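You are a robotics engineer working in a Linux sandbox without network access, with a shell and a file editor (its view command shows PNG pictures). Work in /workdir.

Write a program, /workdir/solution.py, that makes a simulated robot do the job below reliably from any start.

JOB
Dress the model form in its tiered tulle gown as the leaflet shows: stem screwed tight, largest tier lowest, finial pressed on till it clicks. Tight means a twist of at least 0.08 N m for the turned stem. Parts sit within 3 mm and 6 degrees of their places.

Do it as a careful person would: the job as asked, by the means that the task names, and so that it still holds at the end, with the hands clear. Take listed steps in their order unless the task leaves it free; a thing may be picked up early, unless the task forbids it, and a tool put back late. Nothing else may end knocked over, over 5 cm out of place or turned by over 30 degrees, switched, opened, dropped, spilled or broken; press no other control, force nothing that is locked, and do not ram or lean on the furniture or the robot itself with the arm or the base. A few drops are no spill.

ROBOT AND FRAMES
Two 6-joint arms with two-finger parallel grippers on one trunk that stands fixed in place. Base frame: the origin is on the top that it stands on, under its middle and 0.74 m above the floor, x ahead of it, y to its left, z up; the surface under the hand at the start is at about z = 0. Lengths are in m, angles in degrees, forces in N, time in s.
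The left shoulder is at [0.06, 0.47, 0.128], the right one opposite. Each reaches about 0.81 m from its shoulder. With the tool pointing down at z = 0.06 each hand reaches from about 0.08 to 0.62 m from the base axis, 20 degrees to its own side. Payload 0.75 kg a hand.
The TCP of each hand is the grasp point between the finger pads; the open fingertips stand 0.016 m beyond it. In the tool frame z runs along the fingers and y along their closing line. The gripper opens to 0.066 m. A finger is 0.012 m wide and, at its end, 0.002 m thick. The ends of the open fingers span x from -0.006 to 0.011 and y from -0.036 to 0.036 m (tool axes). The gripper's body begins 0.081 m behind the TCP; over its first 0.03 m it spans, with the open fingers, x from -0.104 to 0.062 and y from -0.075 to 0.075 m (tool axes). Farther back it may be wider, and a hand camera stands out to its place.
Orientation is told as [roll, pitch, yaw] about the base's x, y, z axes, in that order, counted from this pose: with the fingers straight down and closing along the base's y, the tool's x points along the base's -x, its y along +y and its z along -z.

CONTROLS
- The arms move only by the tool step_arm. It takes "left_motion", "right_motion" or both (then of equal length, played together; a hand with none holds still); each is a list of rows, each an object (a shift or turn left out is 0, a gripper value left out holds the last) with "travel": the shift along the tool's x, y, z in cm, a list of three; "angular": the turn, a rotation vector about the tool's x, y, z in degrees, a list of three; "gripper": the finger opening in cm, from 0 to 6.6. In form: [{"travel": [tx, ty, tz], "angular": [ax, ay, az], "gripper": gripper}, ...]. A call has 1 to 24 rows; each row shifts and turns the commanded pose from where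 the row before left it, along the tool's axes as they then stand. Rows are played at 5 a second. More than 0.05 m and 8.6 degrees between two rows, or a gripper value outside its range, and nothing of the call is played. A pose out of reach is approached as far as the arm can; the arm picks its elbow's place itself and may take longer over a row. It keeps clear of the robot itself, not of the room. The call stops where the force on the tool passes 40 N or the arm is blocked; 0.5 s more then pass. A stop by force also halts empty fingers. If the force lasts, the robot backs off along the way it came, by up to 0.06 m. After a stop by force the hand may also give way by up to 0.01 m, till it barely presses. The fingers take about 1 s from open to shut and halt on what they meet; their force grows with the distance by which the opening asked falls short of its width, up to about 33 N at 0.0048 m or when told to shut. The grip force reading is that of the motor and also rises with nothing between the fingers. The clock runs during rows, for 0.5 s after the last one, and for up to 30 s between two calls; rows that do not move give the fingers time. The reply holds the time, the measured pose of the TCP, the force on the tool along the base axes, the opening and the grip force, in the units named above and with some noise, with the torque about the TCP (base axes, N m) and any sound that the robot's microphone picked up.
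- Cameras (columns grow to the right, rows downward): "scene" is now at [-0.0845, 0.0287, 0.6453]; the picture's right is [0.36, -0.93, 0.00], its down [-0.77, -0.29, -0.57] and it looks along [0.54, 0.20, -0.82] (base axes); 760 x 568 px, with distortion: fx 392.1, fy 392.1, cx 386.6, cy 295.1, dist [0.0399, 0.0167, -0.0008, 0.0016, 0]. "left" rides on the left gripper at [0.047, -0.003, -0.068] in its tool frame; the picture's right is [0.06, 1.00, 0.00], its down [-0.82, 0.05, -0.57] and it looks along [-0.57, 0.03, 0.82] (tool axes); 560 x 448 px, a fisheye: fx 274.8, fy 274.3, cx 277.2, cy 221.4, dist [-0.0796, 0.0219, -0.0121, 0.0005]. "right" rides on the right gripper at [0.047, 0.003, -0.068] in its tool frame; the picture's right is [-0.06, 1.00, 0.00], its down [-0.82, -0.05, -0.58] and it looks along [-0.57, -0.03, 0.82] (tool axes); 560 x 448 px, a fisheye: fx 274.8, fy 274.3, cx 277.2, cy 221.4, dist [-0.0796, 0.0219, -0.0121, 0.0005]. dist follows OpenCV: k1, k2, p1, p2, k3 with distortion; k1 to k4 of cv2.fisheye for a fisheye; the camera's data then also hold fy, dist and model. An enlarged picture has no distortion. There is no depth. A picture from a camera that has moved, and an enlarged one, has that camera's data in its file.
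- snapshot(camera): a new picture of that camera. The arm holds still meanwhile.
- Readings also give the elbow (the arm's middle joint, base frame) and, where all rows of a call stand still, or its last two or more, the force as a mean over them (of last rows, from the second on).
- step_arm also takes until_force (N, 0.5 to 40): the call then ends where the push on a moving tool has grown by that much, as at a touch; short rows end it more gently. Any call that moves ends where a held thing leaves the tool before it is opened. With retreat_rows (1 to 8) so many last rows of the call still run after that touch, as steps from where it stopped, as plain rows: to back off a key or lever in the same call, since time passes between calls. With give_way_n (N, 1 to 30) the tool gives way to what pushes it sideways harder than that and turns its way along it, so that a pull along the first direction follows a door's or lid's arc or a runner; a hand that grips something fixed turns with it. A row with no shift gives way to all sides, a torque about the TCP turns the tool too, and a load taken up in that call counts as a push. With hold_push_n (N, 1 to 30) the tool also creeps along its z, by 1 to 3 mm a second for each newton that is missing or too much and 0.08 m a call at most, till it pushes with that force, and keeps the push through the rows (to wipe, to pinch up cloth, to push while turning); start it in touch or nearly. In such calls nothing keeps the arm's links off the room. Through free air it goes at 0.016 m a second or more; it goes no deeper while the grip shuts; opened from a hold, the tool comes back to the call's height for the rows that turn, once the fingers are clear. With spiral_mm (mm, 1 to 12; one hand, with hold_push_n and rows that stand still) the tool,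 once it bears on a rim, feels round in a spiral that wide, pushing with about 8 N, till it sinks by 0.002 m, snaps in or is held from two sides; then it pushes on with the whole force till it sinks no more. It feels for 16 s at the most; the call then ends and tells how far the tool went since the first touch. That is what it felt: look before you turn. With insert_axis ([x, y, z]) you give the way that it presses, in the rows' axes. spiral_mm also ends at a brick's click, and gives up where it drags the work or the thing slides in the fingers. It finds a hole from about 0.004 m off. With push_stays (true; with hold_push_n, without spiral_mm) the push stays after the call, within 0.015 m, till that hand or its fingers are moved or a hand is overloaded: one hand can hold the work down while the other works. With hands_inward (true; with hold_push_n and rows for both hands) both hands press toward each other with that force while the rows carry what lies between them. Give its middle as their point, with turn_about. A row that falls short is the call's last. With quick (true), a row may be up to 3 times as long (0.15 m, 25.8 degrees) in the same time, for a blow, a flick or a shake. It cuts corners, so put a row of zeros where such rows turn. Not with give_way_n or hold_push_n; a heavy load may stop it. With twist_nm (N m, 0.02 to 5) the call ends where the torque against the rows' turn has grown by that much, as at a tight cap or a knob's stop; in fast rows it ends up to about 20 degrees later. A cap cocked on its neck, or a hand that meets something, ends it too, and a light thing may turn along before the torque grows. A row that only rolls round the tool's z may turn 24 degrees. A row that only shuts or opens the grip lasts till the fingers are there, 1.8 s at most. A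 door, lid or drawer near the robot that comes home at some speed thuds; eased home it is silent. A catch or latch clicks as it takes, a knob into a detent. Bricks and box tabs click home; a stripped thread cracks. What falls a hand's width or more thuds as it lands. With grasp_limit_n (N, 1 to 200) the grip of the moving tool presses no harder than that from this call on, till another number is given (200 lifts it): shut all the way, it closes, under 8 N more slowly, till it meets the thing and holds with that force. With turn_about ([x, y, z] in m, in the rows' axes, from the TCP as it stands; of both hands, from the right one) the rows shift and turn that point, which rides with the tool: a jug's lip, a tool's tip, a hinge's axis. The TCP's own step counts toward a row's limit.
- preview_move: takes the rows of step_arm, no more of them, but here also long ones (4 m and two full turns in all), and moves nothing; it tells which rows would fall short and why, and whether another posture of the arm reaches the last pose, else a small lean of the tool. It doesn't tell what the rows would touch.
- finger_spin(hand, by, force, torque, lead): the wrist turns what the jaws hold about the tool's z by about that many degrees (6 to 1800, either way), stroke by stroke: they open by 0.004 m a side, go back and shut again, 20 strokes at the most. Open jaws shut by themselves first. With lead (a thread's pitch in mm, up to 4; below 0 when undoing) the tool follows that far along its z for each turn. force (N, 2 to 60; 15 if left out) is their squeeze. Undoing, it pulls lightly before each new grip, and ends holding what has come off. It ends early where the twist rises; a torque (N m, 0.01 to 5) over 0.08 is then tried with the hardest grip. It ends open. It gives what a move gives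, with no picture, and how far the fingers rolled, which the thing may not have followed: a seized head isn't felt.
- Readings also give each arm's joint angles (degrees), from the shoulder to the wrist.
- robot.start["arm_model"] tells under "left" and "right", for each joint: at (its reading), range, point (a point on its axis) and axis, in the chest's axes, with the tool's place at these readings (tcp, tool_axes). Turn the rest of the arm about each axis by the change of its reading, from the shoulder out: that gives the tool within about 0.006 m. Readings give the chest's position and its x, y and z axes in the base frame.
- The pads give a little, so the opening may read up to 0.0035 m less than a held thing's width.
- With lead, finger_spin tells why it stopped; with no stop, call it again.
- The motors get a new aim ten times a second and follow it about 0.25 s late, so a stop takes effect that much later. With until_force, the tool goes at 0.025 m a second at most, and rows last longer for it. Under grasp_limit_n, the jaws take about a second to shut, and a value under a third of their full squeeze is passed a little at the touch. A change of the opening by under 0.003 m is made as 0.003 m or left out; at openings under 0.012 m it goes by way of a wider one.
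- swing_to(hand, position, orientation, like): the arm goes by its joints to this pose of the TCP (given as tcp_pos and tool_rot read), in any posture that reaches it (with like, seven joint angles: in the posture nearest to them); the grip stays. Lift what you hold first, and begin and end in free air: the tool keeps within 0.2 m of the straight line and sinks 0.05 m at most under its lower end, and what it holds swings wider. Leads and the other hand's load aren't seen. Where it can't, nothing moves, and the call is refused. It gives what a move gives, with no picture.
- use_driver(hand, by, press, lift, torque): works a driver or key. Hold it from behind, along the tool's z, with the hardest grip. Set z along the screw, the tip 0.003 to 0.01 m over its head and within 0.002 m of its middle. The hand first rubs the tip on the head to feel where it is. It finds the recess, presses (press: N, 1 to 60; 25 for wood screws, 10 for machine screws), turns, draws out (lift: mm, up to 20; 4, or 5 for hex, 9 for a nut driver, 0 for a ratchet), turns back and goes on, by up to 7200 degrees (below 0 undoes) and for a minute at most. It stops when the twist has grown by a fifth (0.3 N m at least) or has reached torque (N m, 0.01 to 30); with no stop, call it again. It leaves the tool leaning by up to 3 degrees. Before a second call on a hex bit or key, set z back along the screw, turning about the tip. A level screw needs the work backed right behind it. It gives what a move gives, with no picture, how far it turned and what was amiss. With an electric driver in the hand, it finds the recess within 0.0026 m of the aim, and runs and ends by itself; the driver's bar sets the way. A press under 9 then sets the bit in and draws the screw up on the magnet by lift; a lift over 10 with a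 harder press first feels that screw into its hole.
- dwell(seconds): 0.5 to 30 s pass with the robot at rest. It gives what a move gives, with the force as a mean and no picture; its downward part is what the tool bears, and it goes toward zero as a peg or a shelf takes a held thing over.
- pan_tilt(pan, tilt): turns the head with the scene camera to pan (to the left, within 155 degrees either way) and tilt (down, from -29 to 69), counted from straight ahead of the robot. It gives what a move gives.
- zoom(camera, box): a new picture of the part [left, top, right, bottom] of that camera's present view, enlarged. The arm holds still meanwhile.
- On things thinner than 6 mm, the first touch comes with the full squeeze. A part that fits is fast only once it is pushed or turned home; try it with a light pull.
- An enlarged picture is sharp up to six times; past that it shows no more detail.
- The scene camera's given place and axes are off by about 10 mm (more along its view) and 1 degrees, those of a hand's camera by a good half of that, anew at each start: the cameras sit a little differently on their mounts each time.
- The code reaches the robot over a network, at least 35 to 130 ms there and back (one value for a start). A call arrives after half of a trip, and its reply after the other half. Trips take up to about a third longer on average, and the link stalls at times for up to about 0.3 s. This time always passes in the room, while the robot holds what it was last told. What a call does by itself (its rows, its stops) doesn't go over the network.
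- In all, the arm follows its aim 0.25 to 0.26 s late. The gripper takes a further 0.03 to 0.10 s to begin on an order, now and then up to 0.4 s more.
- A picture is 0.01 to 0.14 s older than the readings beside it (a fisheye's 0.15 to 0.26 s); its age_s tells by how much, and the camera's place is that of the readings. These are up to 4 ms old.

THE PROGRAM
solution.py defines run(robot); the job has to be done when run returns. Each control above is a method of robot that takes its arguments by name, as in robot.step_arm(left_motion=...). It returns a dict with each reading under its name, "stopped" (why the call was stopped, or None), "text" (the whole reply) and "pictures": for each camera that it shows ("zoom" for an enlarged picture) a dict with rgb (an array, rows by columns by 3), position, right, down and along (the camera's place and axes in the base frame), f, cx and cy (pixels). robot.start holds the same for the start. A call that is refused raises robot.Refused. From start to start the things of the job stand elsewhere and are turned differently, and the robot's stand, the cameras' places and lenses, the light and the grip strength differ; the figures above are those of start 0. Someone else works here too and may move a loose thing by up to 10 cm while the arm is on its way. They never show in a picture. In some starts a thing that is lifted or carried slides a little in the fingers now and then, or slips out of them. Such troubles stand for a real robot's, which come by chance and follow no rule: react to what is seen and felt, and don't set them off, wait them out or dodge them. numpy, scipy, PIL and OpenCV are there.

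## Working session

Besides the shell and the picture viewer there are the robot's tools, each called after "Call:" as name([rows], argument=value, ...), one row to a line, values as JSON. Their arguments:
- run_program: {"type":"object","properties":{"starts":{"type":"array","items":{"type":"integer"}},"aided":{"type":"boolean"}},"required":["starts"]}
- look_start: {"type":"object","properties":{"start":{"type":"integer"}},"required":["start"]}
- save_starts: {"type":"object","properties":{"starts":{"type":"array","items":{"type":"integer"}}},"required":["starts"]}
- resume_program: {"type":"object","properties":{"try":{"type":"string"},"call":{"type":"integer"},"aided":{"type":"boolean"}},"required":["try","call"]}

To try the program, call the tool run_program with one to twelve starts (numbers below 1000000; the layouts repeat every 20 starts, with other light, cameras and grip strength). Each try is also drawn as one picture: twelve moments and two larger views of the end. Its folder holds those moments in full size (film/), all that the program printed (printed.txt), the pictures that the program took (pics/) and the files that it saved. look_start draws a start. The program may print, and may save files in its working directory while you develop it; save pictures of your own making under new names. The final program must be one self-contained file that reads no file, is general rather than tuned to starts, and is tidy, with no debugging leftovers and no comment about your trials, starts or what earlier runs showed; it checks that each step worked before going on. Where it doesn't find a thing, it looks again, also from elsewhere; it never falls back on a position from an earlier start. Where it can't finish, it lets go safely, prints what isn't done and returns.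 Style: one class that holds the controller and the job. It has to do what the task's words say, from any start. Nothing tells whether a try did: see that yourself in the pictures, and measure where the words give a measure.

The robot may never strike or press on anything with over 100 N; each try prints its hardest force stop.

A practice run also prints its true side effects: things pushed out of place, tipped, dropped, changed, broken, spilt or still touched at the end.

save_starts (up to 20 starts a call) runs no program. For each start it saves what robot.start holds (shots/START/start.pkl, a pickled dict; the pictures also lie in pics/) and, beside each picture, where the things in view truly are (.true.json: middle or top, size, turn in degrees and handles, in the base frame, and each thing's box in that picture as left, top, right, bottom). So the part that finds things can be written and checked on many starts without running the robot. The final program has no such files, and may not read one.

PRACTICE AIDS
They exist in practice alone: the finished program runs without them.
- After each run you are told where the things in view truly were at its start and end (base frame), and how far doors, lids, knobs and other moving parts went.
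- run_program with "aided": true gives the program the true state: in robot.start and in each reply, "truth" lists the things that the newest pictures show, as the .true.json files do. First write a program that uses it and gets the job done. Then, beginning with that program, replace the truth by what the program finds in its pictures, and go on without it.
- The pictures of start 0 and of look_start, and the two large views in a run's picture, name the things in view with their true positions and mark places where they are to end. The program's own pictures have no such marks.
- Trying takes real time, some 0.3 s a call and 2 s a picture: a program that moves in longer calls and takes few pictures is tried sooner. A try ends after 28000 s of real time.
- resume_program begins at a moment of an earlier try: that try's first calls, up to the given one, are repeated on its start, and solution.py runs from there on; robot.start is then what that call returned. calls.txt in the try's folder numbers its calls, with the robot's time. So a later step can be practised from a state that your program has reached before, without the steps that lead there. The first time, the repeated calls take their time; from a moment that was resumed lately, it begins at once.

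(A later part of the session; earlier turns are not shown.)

Call:
run_program(starts=[108,109,110,111,113,114,115,116,102,103,104,105])

```text
start 108: the program ran to its end; ended at 798 s after 995 calls; force stops 0; side effects: none; picture: runs/041_start108/film.png
truly, at the start (base frame, m): model form foot middle [0.31, 0.155, 0.017], turned -97.0 degrees; hoop cage middle [0.139, -0.038, 0.038], turned 38.0 degrees; largest tulle tier middle [0.398, 0.557, 0.056], turned 93.0 degrees; large tulle tier middle [0.399, 0.328, 0.046], turned 87.0 degrees; medium tulle tier middle [0.402, -0.017, 0.04], turned 34.0 degrees; small tulle tier middle [0.455, 0.164, 0.033], turned 94.0 degrees; satin sash middle [0.119, 0.198, 0.014], turned 166.0 degrees; model bodice middle [0.164, 0.59, 0.04], turned -4.0 degrees; neck ruff middle [0.197, 0.42, 0.006], turned 50.0 degrees; pearl choker middle [0.205, 0.095, 0.004], turned -58.0 degrees; turned stem middle [0.186, 0.285, 0.014], turned -76.0 degrees; neck finial middle [0.262, 0.261, 0.01], turned 79.0 degrees; feed block middle [0.445, -0.4, 0.027], turned -90.0 degrees; thumb nut middle [0.445, -0.495, 0.008], turned 90.0 degrees; thumb nut middle [0.445, -0.56, 0.008], turned 90.0 degrees; fluter leaflet middle [0.629, -0.47, 0.133], turned -90.0 degrees
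truly, at the end (base frame, m): model form foot middle [0.31, 0.154, 0.017], turned -97.0 degrees; hoop cage middle [0.31, 0.153, 0.058], turned 28.0 degrees; largest tulle tier middle [0.31, 0.153, 0.062], turned 23.0 degrees; large tulle tier middle [0.31, 0.153, 0.094], turned 57.0 degrees; medium tulle tier middle [0.311, 0.153, 0.123], turned 24.0 degrees; small tulle tier middle [0.311, 0.153, 0.152], turned 135.0 degrees; satin sash middle [0.311, 0.153, 0.186], turned 136.0 degrees; model bodice middle [0.31, 0.153, 0.228], turned -100.0 degrees; neck ruff middle [0.311, 0.153, 0.246], turned 91.0 degrees; pearl choker middle [0.311, 0.153, 0.255], turned 93.0 degrees; turned stem middle [0.31, 0.154, 0.046], turned 106.0 degrees; neck finial middle [0.311, 0.153, 0.273], turned 146.0 degrees; thumb nut middle [0.445, -0.495, 0.008], turned 90.0 degrees; feed block middle [0.445, -0.4, 0.027], turned -90.0 degrees; thumb nut middle [0.445, -0.56, 0.008], turned 90.0 degrees; rubber buffer middle [0.295, -0.318, 0.007], turned -90.0 degrees
The form is dressed.

start 109: the program ran to its end; ended at 836 s after 751 calls; force stops 0; side effects: none; picture: runs/041_start109/film.png
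truly, at the start (base frame, m): model form foot middle [0.327, 0.033, 0.017], turned -60.0 degrees; hoop cage middle [0.138, -0.095, 0.038], turned -51.0 degrees; largest tulle tier middle [0.42, 0.467, 0.056], turned -179.0 degrees; large tulle tier middle [0.406, 0.266, 0.046], turned 88.0 degrees; medium tulle tier middle [0.466, -0.168, 0.04], turned -174.0 degrees; small tulle tier middle [0.465, 0.08, 0.033], turned 90.0 degrees; satin sash middle [0.204, 0.209, 0.014], turned 142.0 degrees; model bodice middle [0.165, 0.05, 0.04], turned -38.0 degrees; neck ruff middle [0.26, 0.425, 0.006], turned 114.0 degrees; pearl choker middle [0.282, -0.161, 0.004], turned -129.0 degrees; turned stem middle [0.336, 0.138, 0.014], turned -94.0 degrees; neck finial middle [0.132, 0.214, 0.01], turned -148.0 degrees; double bearing middle [0.295, -0.25, 0.015], turned -90.0 degrees; half bearing middle [0.22, -0.25, 0.008], turned -90.0 degrees; double bearing middle [0.295, -0.306, 0.015], turned -90.0 degrees; gown leaflet middle [0.638, 0.175, 0.133], turned -90.0 degrees
truly, at the end (base frame, m): model form foot middle [0.328, 0.032, 0.017], turned -60.0 degrees; largest tulle tier middle [0.328, 0.031, 0.062], turned 130.0 degrees; large tulle tier middle [0.328, 0.031, 0.094], turned 67.0 degrees; medium tulle tier middle [0.329, 0.03, 0.123], turned -154.0 degrees; small tulle tier middle [0.329, 0.03, 0.152], turned 120.0 degrees; satin sash middle [0.329, 0.029, 0.186], turned 132.0 degrees; model bodice middle [0.329, 0.028, 0.228], turned -19.0 degrees; neck ruff middle [0.329, 0.029, 0.246], turned -177.0 degrees; pearl choker middle [0.329, 0.029, 0.255], turned 86.0 degrees; turned stem middle [0.328, 0.032, 0.046], turned -158.0 degrees; neck finial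 middle [0.329, 0.029, 0.273], turned 80.0 degrees; rubber buffer middle [0.295, -0.418, 0.007], turned -90.0 degrees; feed block middle [0.445, -0.5, 0.027], turned -90.0 degrees; half bearing middle [0.22, -0.418, 0.008], turned -90.0 degrees; rubber buffer middle [0.295, -0.362, 0.007], turned -90.0 degrees; half bearing middle [0.22, -0.362, 0.008], turned -90.0 degrees
Setback: the finial does not click
The form is dressed.

start 110: the program ran to its end; ended at 909 s after 3512 calls; force stops 0; side effects: none; picture: runs/041_start110/film.png
truly, at the start (base frame, m): model form foot middle [0.3, 0.095, 0.017], turned -90.0 degrees; hoop cage middle [0.184, -0.12, 0.038], turned 45.0 degrees; largest tulle tier middle [0.407, 0.466, 0.056], turned 72.0 degrees; large tulle tier middle [0.44, 0.255, 0.046], turned 90.0 degrees; medium tulle tier middle [0.385, -0.106, 0.04], turned -101.0 degrees; small tulle tier middle [0.445, 0.079, 0.033], turned 34.0 degrees; satin sash middle [0.159, 0.01, 0.014], turned 179.0 degrees; model bodice middle [0.2, 0.265, 0.04], turned 164.0 degrees; neck ruff middle [0.292, 0.27, 0.006], turned -167.0 degrees; pearl choker middle [0.163, 0.155, 0.004], turned 90.0 degrees; turned stem middle [0.104, 0.083, 0.014], turned 177.0 degrees; neck finial middle [0.183, 0.323, 0.01], turned -37.0 degrees; double bearing middle [0.295, -0.25, 0.015], turned -90.0 degrees; half bearing middle [0.22, -0.25, 0.008], turned -90.0 degrees; gown leaflet middle [0.629, 0.195, 0.133], turned -90.0 degrees; double bearing middle [0.295, -0.306, 0.015], turned -90.0 degrees
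truly, at the end (base frame, m): model form foot middle [0.3, 0.094, 0.017], turned -90.0 degrees; largest tulle tier middle [0.3, 0.094, 0.062], turned 15.0 degrees; large tulle tier middle [0.3, 0.094, 0.094], turned 60.0 degrees; medium tulle tier middle [0.3, 0.094, 0.123], turned -101.0 degrees; small tulle tier middle [0.3, 0.094, 0.152], turned 64.0 degrees; satin sash middle [0.3, 0.094, 0.186], turned 180.0 degrees; model bodice middle [0.301, 0.095, 0.228], turned 164.0 degrees; neck ruff middle [0.301, 0.094, 0.246], turned 153.0 degrees; pearl choker middle [0.3, 0.094, 0.255], turned 140.0 degrees; neck finial middle [0.119, 0.353, 0.009], turned -44.0 degrees; rubber buffer middle [0.295, -0.418, 0.007], turned -90.0 degrees; feed block middle [0.445, -0.5, 0.027], turned -90.0 degrees; half bearing middle [0.22, -0.418, 0.008], turned -90.0 degrees; rubber buffer middle [0.295, -0.362, 0.007], turned -90.0 degrees; half bearing middle [0.22, -0.362, 0.008], turned -90.0 degrees; thumb nut middle [0.445, -0.595, 0.008], turned 90.0 degrees
Setback: the left arm stopped: stopped in row 8 (left hand): the held thing left the tool; the commanded pose is now the measured one
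Setback: no hand can get at the finial
Setback: no hand can get at the finial
Setback: no hand can get at the finial
Setback: no hand can get at the finial
Setback: no hand can get at the finial
Setback: no hand can get at the finial
Setback: no hand can get at the finial
Setback: no hand can get at the finial
Setback: no hand can get at the finial
Setback: no hand can get at the finial
Setback: no hand can get at the finial
Setback: no hand can get at the finial
Setback: no hand can get at the finial
Setback: no hand can get at the finial
Setback: no hand can get at the finial
Setback: no hand can get at the finial
Setback: no hand can get at the finial
Setback: no hand can get at the finial
Setback: no hand can get at the finial
Not done: finial

start 111: the program ran to its end; ended at 897 s after 1008 calls; force stops 0; side effects: none; picture: runs/041_start111/film.png
truly, at the start (base frame, m): model form foot middle [0.325, 0.122, 0.017], turned -13.0 degrees; hoop cage middle [0.151, -0.024, 0.038], turned 10.0 degrees; largest tulle tier middle [0.419, 0.504, 0.056], turned 79.0 degrees; large tulle tier middle [0.434, 0.31, 0.046], turned 91.0 degrees; medium tulle tier middle [0.345, -0.077, 0.04], turned -86.0 degrees; small tulle tier middle [0.459, 0.12, 0.033], turned 88.0 degrees; satin sash middle [0.192, 0.148, 0.014], turned 37.0 degrees; model bodice middle [0.309, 0.333, 0.04], turned -107.0 degrees; neck ruff middle [0.167, 0.375, 0.006], turned -179.0 degrees; pearl choker middle [0.236, 0.342, 0.004], turned -79.0 degrees; turned stem middle [0.168, 0.227, 0.014], turned -6.0 degrees; neck finial middle [0.17, 0.074, 0.01], turned -167.0 degrees; feed block middle [0.445, -0.45, 0.027], turned -90.0 degrees; thumb nut middle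 [0.445, -0.545, 0.008], turned 90.0 degrees; thumb nut middle [0.445, -0.61, 0.008], turned 90.0 degrees; rubber buffer middle [0.295, -0.368, 0.007], turned -90.0 degrees
truly, at the end (base frame, m): model form foot middle [0.325, 0.121, 0.017], turned -13.0 degrees; hoop cage middle [0.326, 0.121, 0.058], turned -11.0 degrees; largest tulle tier middle [0.326, 0.121, 0.062], turned 29.0 degrees; large tulle tier middle [0.326, 0.121, 0.094], turned 60.0 degrees; medium tulle tier middle [0.326, 0.121, 0.123], turned -76.0 degrees; small tulle tier middle [0.325, 0.121, 0.152], turned 134.0 degrees; satin sash middle [0.326, 0.121, 0.186], turned 7.0 degrees; model bodice middle [0.325, 0.122, 0.228], turned -124.0 degrees; neck ruff middle [0.326, 0.121, 0.246], turned 80.0 degrees; pearl choker middle [0.326, 0.121, 0.255], turned -88.0 degrees; turned stem middle [0.325, 0.121, 0.046], turned 127.0 degrees; neck finial middle [0.326, 0.121, 0.273], turned -124.0 degrees; feed block middle [0.445, -0.45, 0.027], turned -90.0 degrees; rubber buffer middle [0.295, -0.368, 0.007], turned -90.0 degrees; half bearing middle [0.22, -0.368, 0.008], turned -90.0 degrees; thumb nut middle [0.445, -0.545, 0.008], turned 90.0 degrees
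Setback: the finial is not where it was
The form is dressed.

start 113: the program ran to its end; ended at 806 s after 850 calls; force stops 0; side effects: none; picture: runs/041_start113/film.png
truly, at the start (base frame, m): model form foot middle [0.304, 0.102, 0.017], turned -88.0 degrees; hoop cage middle [0.274, -0.087, 0.038], turned 13.0 degrees; largest tulle tier middle [0.405, 0.482, 0.056], turned 25.0 degrees; large tulle tier middle [0.408, 0.273, 0.046], turned 97.0 degrees; medium tulle tier middle [0.475, -0.148, 0.04], turned -145.0 degrees; small tulle tier middle [0.457, 0.044, 0.033], turned 95.0 degrees; satin sash middle [0.123, 0.279, 0.014], turned 22.0 degrees; model bodice middle [0.192, 0.371, 0.04], turned 173.0 degrees; neck ruff middle [0.197, 0.518, 0.006], turned 173.0 degrees; pearl choker middle [0.252, 0.207, 0.004], turned 36.0 degrees; turned stem middle [0.114, 0.192, 0.014], turned 127.0 degrees; neck finial middle [0.264, 0.353, 0.01], turned 8.0 degrees; feed block middle [0.445, -0.5, 0.027], turned -90.0 degrees; rubber buffer middle [0.295, -0.418, 0.007], turned -90.0 degrees; thumb nut middle [0.445, -0.595, 0.008], turned 90.0 degrees; fluter yoke middle [0.39, -0.325, 0.014], turned -90.0 degrees
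truly, at the end (base frame, m): model form foot middle [0.304, 0.102, 0.017], turned -88.0 degrees; hoop cage middle [0.304, 0.102, 0.058], turned 23.0 degrees; largest tulle tier middle [0.304, 0.102, 0.062], turned -31.0 degrees; large tulle tier middle [0.304, 0.102, 0.094], turned 56.0 degrees; medium tulle tier middle [0.305, 0.102, 0.123], turned -115.0 degrees; small tulle tier middle [0.304, 0.102, 0.152], turned 86.0 degrees; satin sash middle [0.304, 0.101, 0.186], turned 1.0 degrees; model bodice middle [0.305, 0.102, 0.228], turned 166.0 degrees; neck ruff middle [0.304, 0.101, 0.246], turned 103.0 degrees; pearl choker middle [0.304, 0.101, 0.255], turned -34.0 degrees; turned stem middle [0.304, 0.102, 0.046], turned -39.0 degrees; neck finial middle [0.305, 0.101, 0.273], turned 132.0 degrees; rubber buffer middle [0.295, -0.418, 0.007], turned -90.0 degrees; feed block middle [0.445, -0.5, 0.027], turned -90.0 degrees; half bearing middle [0.22, -0.418, 0.008], turned -90.0 degrees; rubber buffer middle [0.295, -0.362, 0.007], turned -90.0 degrees
Setback: the large tier is not in the fingers
The form is dressed.

start 114: the program ran to its end; ended at 889 s after 1137 calls; force stops 0; side effects: none; picture: runs/041_start114/film.png
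truly, at the start (base frame, m): model form foot middle [0.338, 0.088, 0.017], turned -85.0 degrees; hoop cage middle [0.186, -0.087, 0.038], turned 155.0 degrees; largest tulle tier middle [0.416, 0.479, 0.056], turned 87.0 degrees; large tulle tier middle [0.417, 0.267, 0.046], turned 164.0 degrees; medium tulle tier middle [0.412, -0.088, 0.04], turned 30.0 degrees; small tulle tier middle [0.465, 0.08, 0.033], turned 90.0 degrees; satin sash middle [0.15, 0.241, 0.014], turned 4.0 degrees; model bodice middle [0.072, 0.225, 0.04], turned 20.0 degrees; neck ruff middle [0.021, 0.321, 0.006], turned -108.0 degrees; pearl choker middle [0.137, 0.045, 0.004], turned 9.0 degrees; turned stem middle [0.226, 0.201, 0.014], turned 107.0 degrees; neck finial middle [0.28, 0.302, 0.01], turned -176.0 degrees; double bearing middle [0.295, -0.25, 0.015], turned -90.0 degrees; half bearing middle [0.22, -0.25, 0.008], turned -90.0 degrees; chalk cartridge middle [0.395, 0.635, 0.022], turned 90.0 degrees; double bearing middle [0.295, -0.306, 0.015], turned -90.0 degrees
truly, at the end (base frame, m): model form foot middle [0.338, 0.087, 0.017], turned -86.0 degrees; hoop cage middle [0.339, 0.087, 0.058], turned 175.0 degrees; largest tulle tier middle [0.339, 0.087, 0.062], turned 37.0 degrees; large tulle tier middle [0.339, 0.087, 0.094], turned 154.0 degrees; medium tulle tier middle [0.339, 0.087, 0.123], turned 29.0 degrees; small tulle tier middle [0.339, 0.087, 0.152], turned 70.0 degrees; satin sash middle [0.339, 0.087, 0.186], turned 50.0 degrees; model bodice middle [0.34, 0.087, 0.228], turned 79.0 degrees; neck ruff middle [0.339, 0.087, 0.246], turned 170.0 degrees; pearl choker middle [0.339, 0.087, 0.255], turned 60.0 degrees; turned stem middle [0.338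, 0.087, 0.046], turned -75.0 degrees; neck finial middle [0.339, 0.088, 0.273], turned 163.0 degrees; rubber buffer middle [0.295, -0.418, 0.007], turned -90.0 degrees; feed block middle [0.445, -0.5, 0.027], turned -90.0 degrees; half bearing middle [0.22, -0.418, 0.008], turned -90.0 degrees; rubber buffer middle [0.295, -0.362, 0.007], turned -90.0 degrees
Setback: the turned stem is not where it was
Setback: the satin sash is not in the fingers
The form is dressed.

start 115: the program ran to its end; ended at 752 s after 651 calls; force stops 0; side effects: none; picture: runs/041_start115/film.png
truly, at the start (base frame, m): model form foot middle [0.3, 0.08, 0.017], turned -99.0 degrees; hoop cage middle [0.207, -0.093, 0.038], turned -43.0 degrees; largest tulle tier middle [0.407, 0.452, 0.056], turned 94.0 degrees; large tulle tier middle [0.442, 0.234, 0.046], turned 90.0 degrees; medium tulle tier middle [0.433, -0.08, 0.04], turned 94.0 degrees; small tulle tier middle [0.442, 0.079, 0.033], turned -80.0 degrees; satin sash middle [0.299, 0.267, 0.014], turned -165.0 degrees; model bodice middle [0.203, 0.337, 0.04], turned 162.0 degrees; neck ruff middle [0.244, 0.428, 0.006], turned -54.0 degrees; pearl choker middle [0.317, 0.182, 0.004], turned -37.0 degrees; turned stem middle [0.191, 0.179, 0.014], turned -94.0 degrees; neck finial middle [0.243, 0.213, 0.01], turned 74.0 degrees; feed block middle [0.445, -0.5, 0.027], turned -90.0 degrees; rubber buffer middle [0.295, -0.418, 0.007], turned -90.0 degrees; thumb nut middle [0.445, -0.595, 0.008], turned 90.0 degrees; fluter yoke middle [0.39, -0.325, 0.014], turned -90.0 degrees
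truly, at the end (base frame, m): model form foot middle [0.3, 0.08, 0.017], turned -99.0 degrees; hoop cage middle [0.3, 0.079, 0.058], turned -23.0 degrees; largest tulle tier middle [0.3, 0.079, 0.062], turned 37.0 degrees; large tulle tier middle [0.3, 0.08, 0.094], turned 60.0 degrees; medium tulle tier middle [0.3, 0.079, 0.123], turned 113.0 degrees; small tulle tier middle [0.3, 0.08, 0.152], turned -141.0 degrees; satin sash middle [0.301, 0.08, 0.186], turned 135.0 degrees; model bodice middle [0.301, 0.08, 0.228], turned 139.0 degrees; neck ruff middle [0.3, 0.08, 0.246], turned -74.0 degrees; pearl choker middle [0.3, 0.08, 0.255], turned 173.0 degrees; turned stem middle [0.3, 0.08, 0.046], turned -156.0 degrees; neck finial middle [0.3, 0.079, 0.273], turned 119.0 degrees; rubber buffer middle [0.295, -0.418, 0.007], turned -90.0 degrees; feed block middle [0.445, -0.5, 0.027], turned -90.0 degrees; half bearing middle [0.22, -0.418, 0.008], turned -90.0 degrees; rubber buffer middle [0.295, -0.362, 0.007], turned -90.0 degrees
Setback: the left arm does not reach
The form is dressed.

start 116: the program ran to its end; ended at 873 s after 985 calls; force stops 0; side effects: none; picture: runs/041_start116/film.png
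truly, at the start (base frame, m): model form foot middle [0.322, 0.076, 0.017], turned -10.0 degrees; hoop cage middle [0.155, -0.143, 0.038], turned 87.0 degrees; largest tulle tier middle [0.43, 0.44, 0.056], turned 90.0 degrees; large tulle tier middle [0.436, 0.239, 0.046], turned 91.0 degrees; medium tulle tier middle [0.451, -0.133, 0.04], turned 93.0 degrees; small tulle tier middle [0.46, 0.078, 0.033], turned 86.0 degrees; satin sash middle [0.269, 0.368, 0.014], turned -161.0 degrees; model bodice middle [0.249, 0.217, 0.04], turned -3.0 degrees; neck ruff middle [0.248, 0.467, 0.006], turned -86.0 degrees; pearl choker middle [0.224, 0.023, 0.004], turned 61.0 degrees; turned stem middle [0.158, 0.365, 0.014], turned -60.0 degrees; neck finial middle [0.312, 0.42, 0.01], turned -174.0 degrees; double bearing middle [0.295, -0.25, 0.015], turned -90.0 degrees; half bearing middle [0.22, -0.25, 0.008], turned -90.0 degrees; chalk cartridge middle [0.395, 0.635, 0.022], turned 90.0 degrees; gown leaflet middle [0.632, 0.192, 0.133], turned -89.0 degrees
truly, at the end (base frame, m): model form foot middle [0.322, 0.076, 0.017], turned -11.0 degrees; largest tulle tier middle [0.323, 0.076, 0.062], turned 43.0 degrees; large tulle tier middle [0.323, 0.075, 0.094], turned 48.0 degrees; medium tulle tier middle [0.323, 0.075, 0.123], turned 113.0 degrees; small tulle tier middle [0.323, 0.075, 0.152], turned 113.0 degrees; satin sash middle [0.322, 0.075, 0.186], turned 119.0 degrees; model bodice middle [0.322, 0.075, 0.228], turned -9.0 degrees; neck ruff middle [0.323, 0.076, 0.246], turned -166.0 degrees; pearl choker middle [0.323, 0.076, 0.255], turned -3.0 degrees; turned stem middle [0.322, 0.076, 0.046], turned -77.0 degrees; neck finial middle [0.323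, 0.076, 0.273], turned 89.0 degrees; rubber buffer middle [0.295, -0.418, 0.007], turned -90.0 degrees; feed block middle [0.445, -0.5, 0.027], turned -90.0 degrees; half bearing middle [0.22, -0.418, 0.008], turned -90.0 degrees; rubber buffer middle [0.295, -0.362, 0.007], turned -90.0 degrees; half bearing middle [0.22, -0.362, 0.008], turned -90.0 degrees
The form is dressed.

start 102: the program ran to its end; ended at 770 s after 782 calls; force stops 0; side effects: none; picture: runs/041_start102/film.png
truly, at the start (base frame, m): model form foot middle [0.196, 0.177, 0.017], turned -154.0 degrees; hoop cage middle [0.318, -0.026, 0.038], turned -122.0 degrees; largest tulle tier middle [0.411, 0.437, 0.056], turned 90.0 degrees; large tulle tier middle [0.44, 0.255, 0.046], turned 90.0 degrees; medium tulle tier middle [0.514, -0.116, 0.04], turned -170.0 degrees; small tulle tier middle [0.465, 0.08, 0.033], turned 90.0 degrees; satin sash middle [0.312, 0.149, 0.014], turned 130.0 degrees; model bodice middle [0.255, 0.498, 0.04], turned 170.0 degrees; neck ruff middle [0.065, 0.335, 0.006], turned 69.0 degrees; pearl choker middle [0.093, 0.077, 0.004], turned -96.0 degrees; turned stem middle [0.258, 0.325, 0.014], turned 68.0 degrees; neck finial middle [0.264, 0.425, 0.01], turned -85.0 degrees; feed block middle [0.445, -0.5, 0.027], turned -90.0 degrees; rubber buffer middle [0.295, -0.418, 0.007], turned -90.0 degrees; thumb nut middle [0.445, -0.595, 0.008], turned 90.0 degrees; fluter yoke middle [0.39, -0.325, 0.014], turned -90.0 degrees
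truly, at the end (base frame, m): model form foot middle [0.197, 0.175, 0.017], turned -155.0 degrees; hoop cage middle [0.197, 0.175, 0.058], turned -131.0 degrees; largest tulle tier middle [0.197, 0.175, 0.062], turned 30.0 degrees; large tulle tier middle [0.197, 0.175, 0.094], turned 50.0 degrees; medium tulle tier middle [0.197, 0.175, 0.123], turned -160.0 degrees; small tulle tier middle [0.198, 0.175, 0.152], turned 60.0 degrees; satin sash middle [0.197, 0.175, 0.186], turned 80.0 degrees; model bodice middle [0.198, 0.175, 0.228], turned 91.0 degrees; neck ruff middle [0.198, 0.175, 0.246], turned 90.0 degrees; pearl choker middle [0.197, 0.175, 0.255], turned 152.0 degrees; turned stem middle [0.197, 0.175, 0.046], turned 66.0 degrees; neck finial middle [0.197, 0.175, 0.273], turned 111.0 degrees; rubber buffer middle [0.295, -0.418, 0.007], turned -90.0 degrees; feed block middle [0.445, -0.5, 0.027], turned -90.0 degrees; half bearing middle [0.22, -0.418, 0.008], turned -90.0 degrees; rubber buffer middle [0.295, -0.362, 0.007], turned -90.0 degrees
The form is dressed.

start 103: the program ran to its end; ended at 800 s after 829 calls; force stops 0; side effects: none; picture: runs/041_start103/film.png
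truly, at the start (base frame, m): model form foot middle [0.273, 0.075, 0.017], turned -2.0 degrees; hoop cage middle [0.269, -0.126, 0.038], turned -45.0 degrees; largest tulle tier middle [0.385, 0.451, 0.056], turned 89.0 degrees; large tulle tier middle [0.44, 0.255, 0.046], turned 90.0 degrees; medium tulle tier middle [0.47, -0.157, 0.04], turned 106.0 degrees; small tulle tier middle [0.413, 0.036, 0.033], turned 65.0 degrees; satin sash middle [0.189, 0.306, 0.014], turned -99.0 degrees; model bodice middle [0.247, 0.428, 0.04], turned -16.0 degrees; neck ruff middle [0.293, 0.269, 0.006], turned -112.0 degrees; pearl choker middle [0.153, 0.047, 0.004], turned -27.0 degrees; turned stem middle [0.316, 0.188, 0.014], turned -135.0 degrees; neck finial middle [0.209, 0.247, 0.01], turned -149.0 degrees; chalk cartridge middle [0.395, 0.635, 0.022], turned 90.0 degrees; double bearing middle [0.295, -0.25, 0.015], turned -90.0 degrees; chalk puffer middle [0.315, 0.71, 0.022], turned -90.0 degrees; half bearing middle [0.22, -0.25, 0.008], turned -90.0 degrees
truly, at the end (base frame, m): model form foot middle [0.274, 0.074, 0.017], turned -2.0 degrees; largest tulle tier middle [0.274, 0.074, 0.062], turned 29.0 degrees; large tulle tier middle [0.274, 0.074, 0.094], turned 50.0 degrees; medium tulle tier middle [0.274, 0.074, 0.123], turned 136.0 degrees; small tulle tier middle [0.274, 0.075, 0.152], turned 105.0 degrees; satin sash middle [0.274, 0.075, 0.186], turned -129.0 degrees; model bodice middle [0.273, 0.074, 0.228], turned -66.0 degrees; neck ruff middle [0.274, 0.075, 0.246], turned -133.0 degrees; pearl choker middle [0.273, 0.074, 0.255], turned -18.0 degrees; turned stem middle [0.274, 0.074, 0.046], turned 149.0 degrees; neck finial middle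 [0.274, 0.075, 0.273], turned 104.0 degrees; rubber buffer middle [0.295, -0.418, 0.007], turned -90.0 degrees; feed block middle [0.445, -0.5, 0.027], turned -90.0 degrees; half bearing middle [0.22, -0.418, 0.008], turned -90.0 degrees; rubber buffer middle [0.295, -0.362, 0.007], turned -90.0 degrees; half bearing middle [0.22, -0.362, 0.008], turned -90.0 degrees
The form is dressed.

start 104: the program ran to its end; ended at 776 s after 735 calls; force stops 0; side effects: none; picture: runs/041_start104/film.png
truly, at the start (base frame, m): model form foot middle [0.317, 0.054, 0.017], turned -115.0 degrees; hoop cage middle [0.153, 0.089, 0.038], turned -87.0 degrees; largest tulle tier middle [0.436, 0.455, 0.056], turned 88.0 degrees; large tulle tier middle [0.396, 0.231, 0.046], turned 84.0 degrees; medium tulle tier middle [0.316, -0.138, 0.04], turned 108.0 degrees; small tulle tier middle [0.456, 0.08, 0.033], turned 88.0 degrees; satin sash middle [0.208, 0.202, 0.014], turned 132.0 degrees; model bodice middle [0.271, 0.381, 0.04], turned 176.0 degrees; neck ruff middle [0.092, 0.283, 0.006], turned 114.0 degrees; pearl choker middle [0.271, 0.284, 0.004], turned -110.0 degrees; turned stem middle [0.189, 0.314, 0.014], turned -19.0 degrees; neck finial middle [0.285, 0.467, 0.01], turned 63.0 degrees; feed block middle [0.445, -0.5, 0.027], turned -90.0 degrees; rubber buffer middle [0.295, -0.418, 0.007], turned -90.0 degrees; thumb nut middle [0.445, -0.595, 0.008], turned 90.0 degrees; fluter yoke middle [0.39, -0.325, 0.014], turned -90.0 degrees
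truly, at the end (base frame, m): model form foot middle [0.317, 0.053, 0.017], turned -115.0 degrees; hoop cage middle [0.318, 0.053, 0.058], turned -68.0 degrees; largest tulle tier middle [0.318, 0.053, 0.062], turned 28.0 degrees; large tulle tier middle [0.318, 0.053, 0.094], turned 64.0 degrees; medium tulle tier middle [0.318, 0.053, 0.123], turned 108.0 degrees; small tulle tier middle [0.317, 0.053, 0.152], turned 119.0 degrees; satin sash middle [0.318, 0.053, 0.186], turned 131.0 degrees; model bodice middle [0.319, 0.054, 0.228], turned 136.0 degrees; neck ruff middle [0.318, 0.053, 0.246], turned 133.0 degrees; pearl choker middle [0.318, 0.053, 0.255], turned -130.0 degrees; turned stem middle [0.317, 0.053, 0.046], turned -20.0 degrees; neck finial middle [0.318, 0.053, 0.273], turned 135.0 degrees; rubber buffer middle [0.295, -0.418, 0.007], turned -90.0 degrees; half bearing middle [0.22, -0.418, 0.008], turned -90.0 degrees; feed block middle [0.445, -0.5, 0.027], turned -90.0 degrees; rubber buffer middle [0.295, -0.362, 0.007], turned -90.0 degrees
The form is dressed.

start 105: the program ran to its end; ended at 782 s after 837 calls; force stops 0; side effects: none; picture: runs/041_start105/film.png
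truly, at the start (base frame, m): model form foot middle [0.079, 0.225, 0.017], turned -90.0 degrees; hoop cage middle [0.192, -0.08, 0.038], turned -75.0 degrees; largest tulle tier middle [0.38, 0.464, 0.056], turned -88.0 degrees; large tulle tier middle [0.411, 0.279, 0.046], turned 89.0 degrees; medium tulle tier middle [0.464, -0.151, 0.04], turned 177.0 degrees; small tulle tier middle [0.439, 0.001, 0.033], turned 100.0 degrees; satin sash middle [0.389, 0.124, 0.014], turned 155.0 degrees; model bodice middle [0.223, 0.093, 0.04], turned -15.0 degrees; neck ruff middle [0.244, 0.179, 0.006], turned -29.0 degrees; pearl choker middle [0.328, -0.012, 0.004], turned -69.0 degrees; turned stem middle [0.179, 0.271, 0.014], turned -128.0 degrees; neck finial middle [0.305, 0.091, 0.01], turned 175.0 degrees; double bearing middle [0.295, -0.25, 0.015], turned -90.0 degrees; half bearing middle [0.22, -0.25, 0.008], turned -90.0 degrees; double bearing middle [0.295, -0.306, 0.015], turned -90.0 degrees; half bearing middle [0.22, -0.306, 0.008], turned -90.0 degrees
truly, at the end (base frame, m): model form foot middle [0.079, 0.223, 0.017], turned -91.0 degrees; hoop cage middle [0.079, 0.223, 0.058], turned -86.0 degrees; largest tulle tier middle [0.079, 0.222, 0.062], turned -168.0 degrees; large tulle tier middle [0.08, 0.222, 0.094], turned 39.0 degrees; medium tulle tier middle [0.08, 0.222, 0.123], turned -163.0 degrees; small tulle tier middle [0.08, 0.222, 0.152], turned 70.0 degrees; satin sash middle [0.08, 0.223, 0.186], turned 113.0 degrees; model bodice middle [0.08, 0.222, 0.228], turned -35.0 degrees; neck ruff middle [0.081, 0.223, 0.246], turned -80.0 degrees; pearl choker middle [0.081, 0.223, 0.255], turned -89.0 degrees; turned stem middle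 [0.079, 0.223, 0.046], turned 122.0 degrees; neck finial middle [0.08, 0.223, 0.273], turned -33.0 degrees; rubber buffer middle [0.295, -0.418, 0.007], turned -90.0 degrees; feed block middle [0.445, -0.5, 0.027], turned -90.0 degrees; half bearing middle [0.22, -0.418, 0.008], turned -90.0 degrees; rubber buffer middle [0.295, -0.362, 0.007], turned -90.0 degrees
The form is dressed.
```

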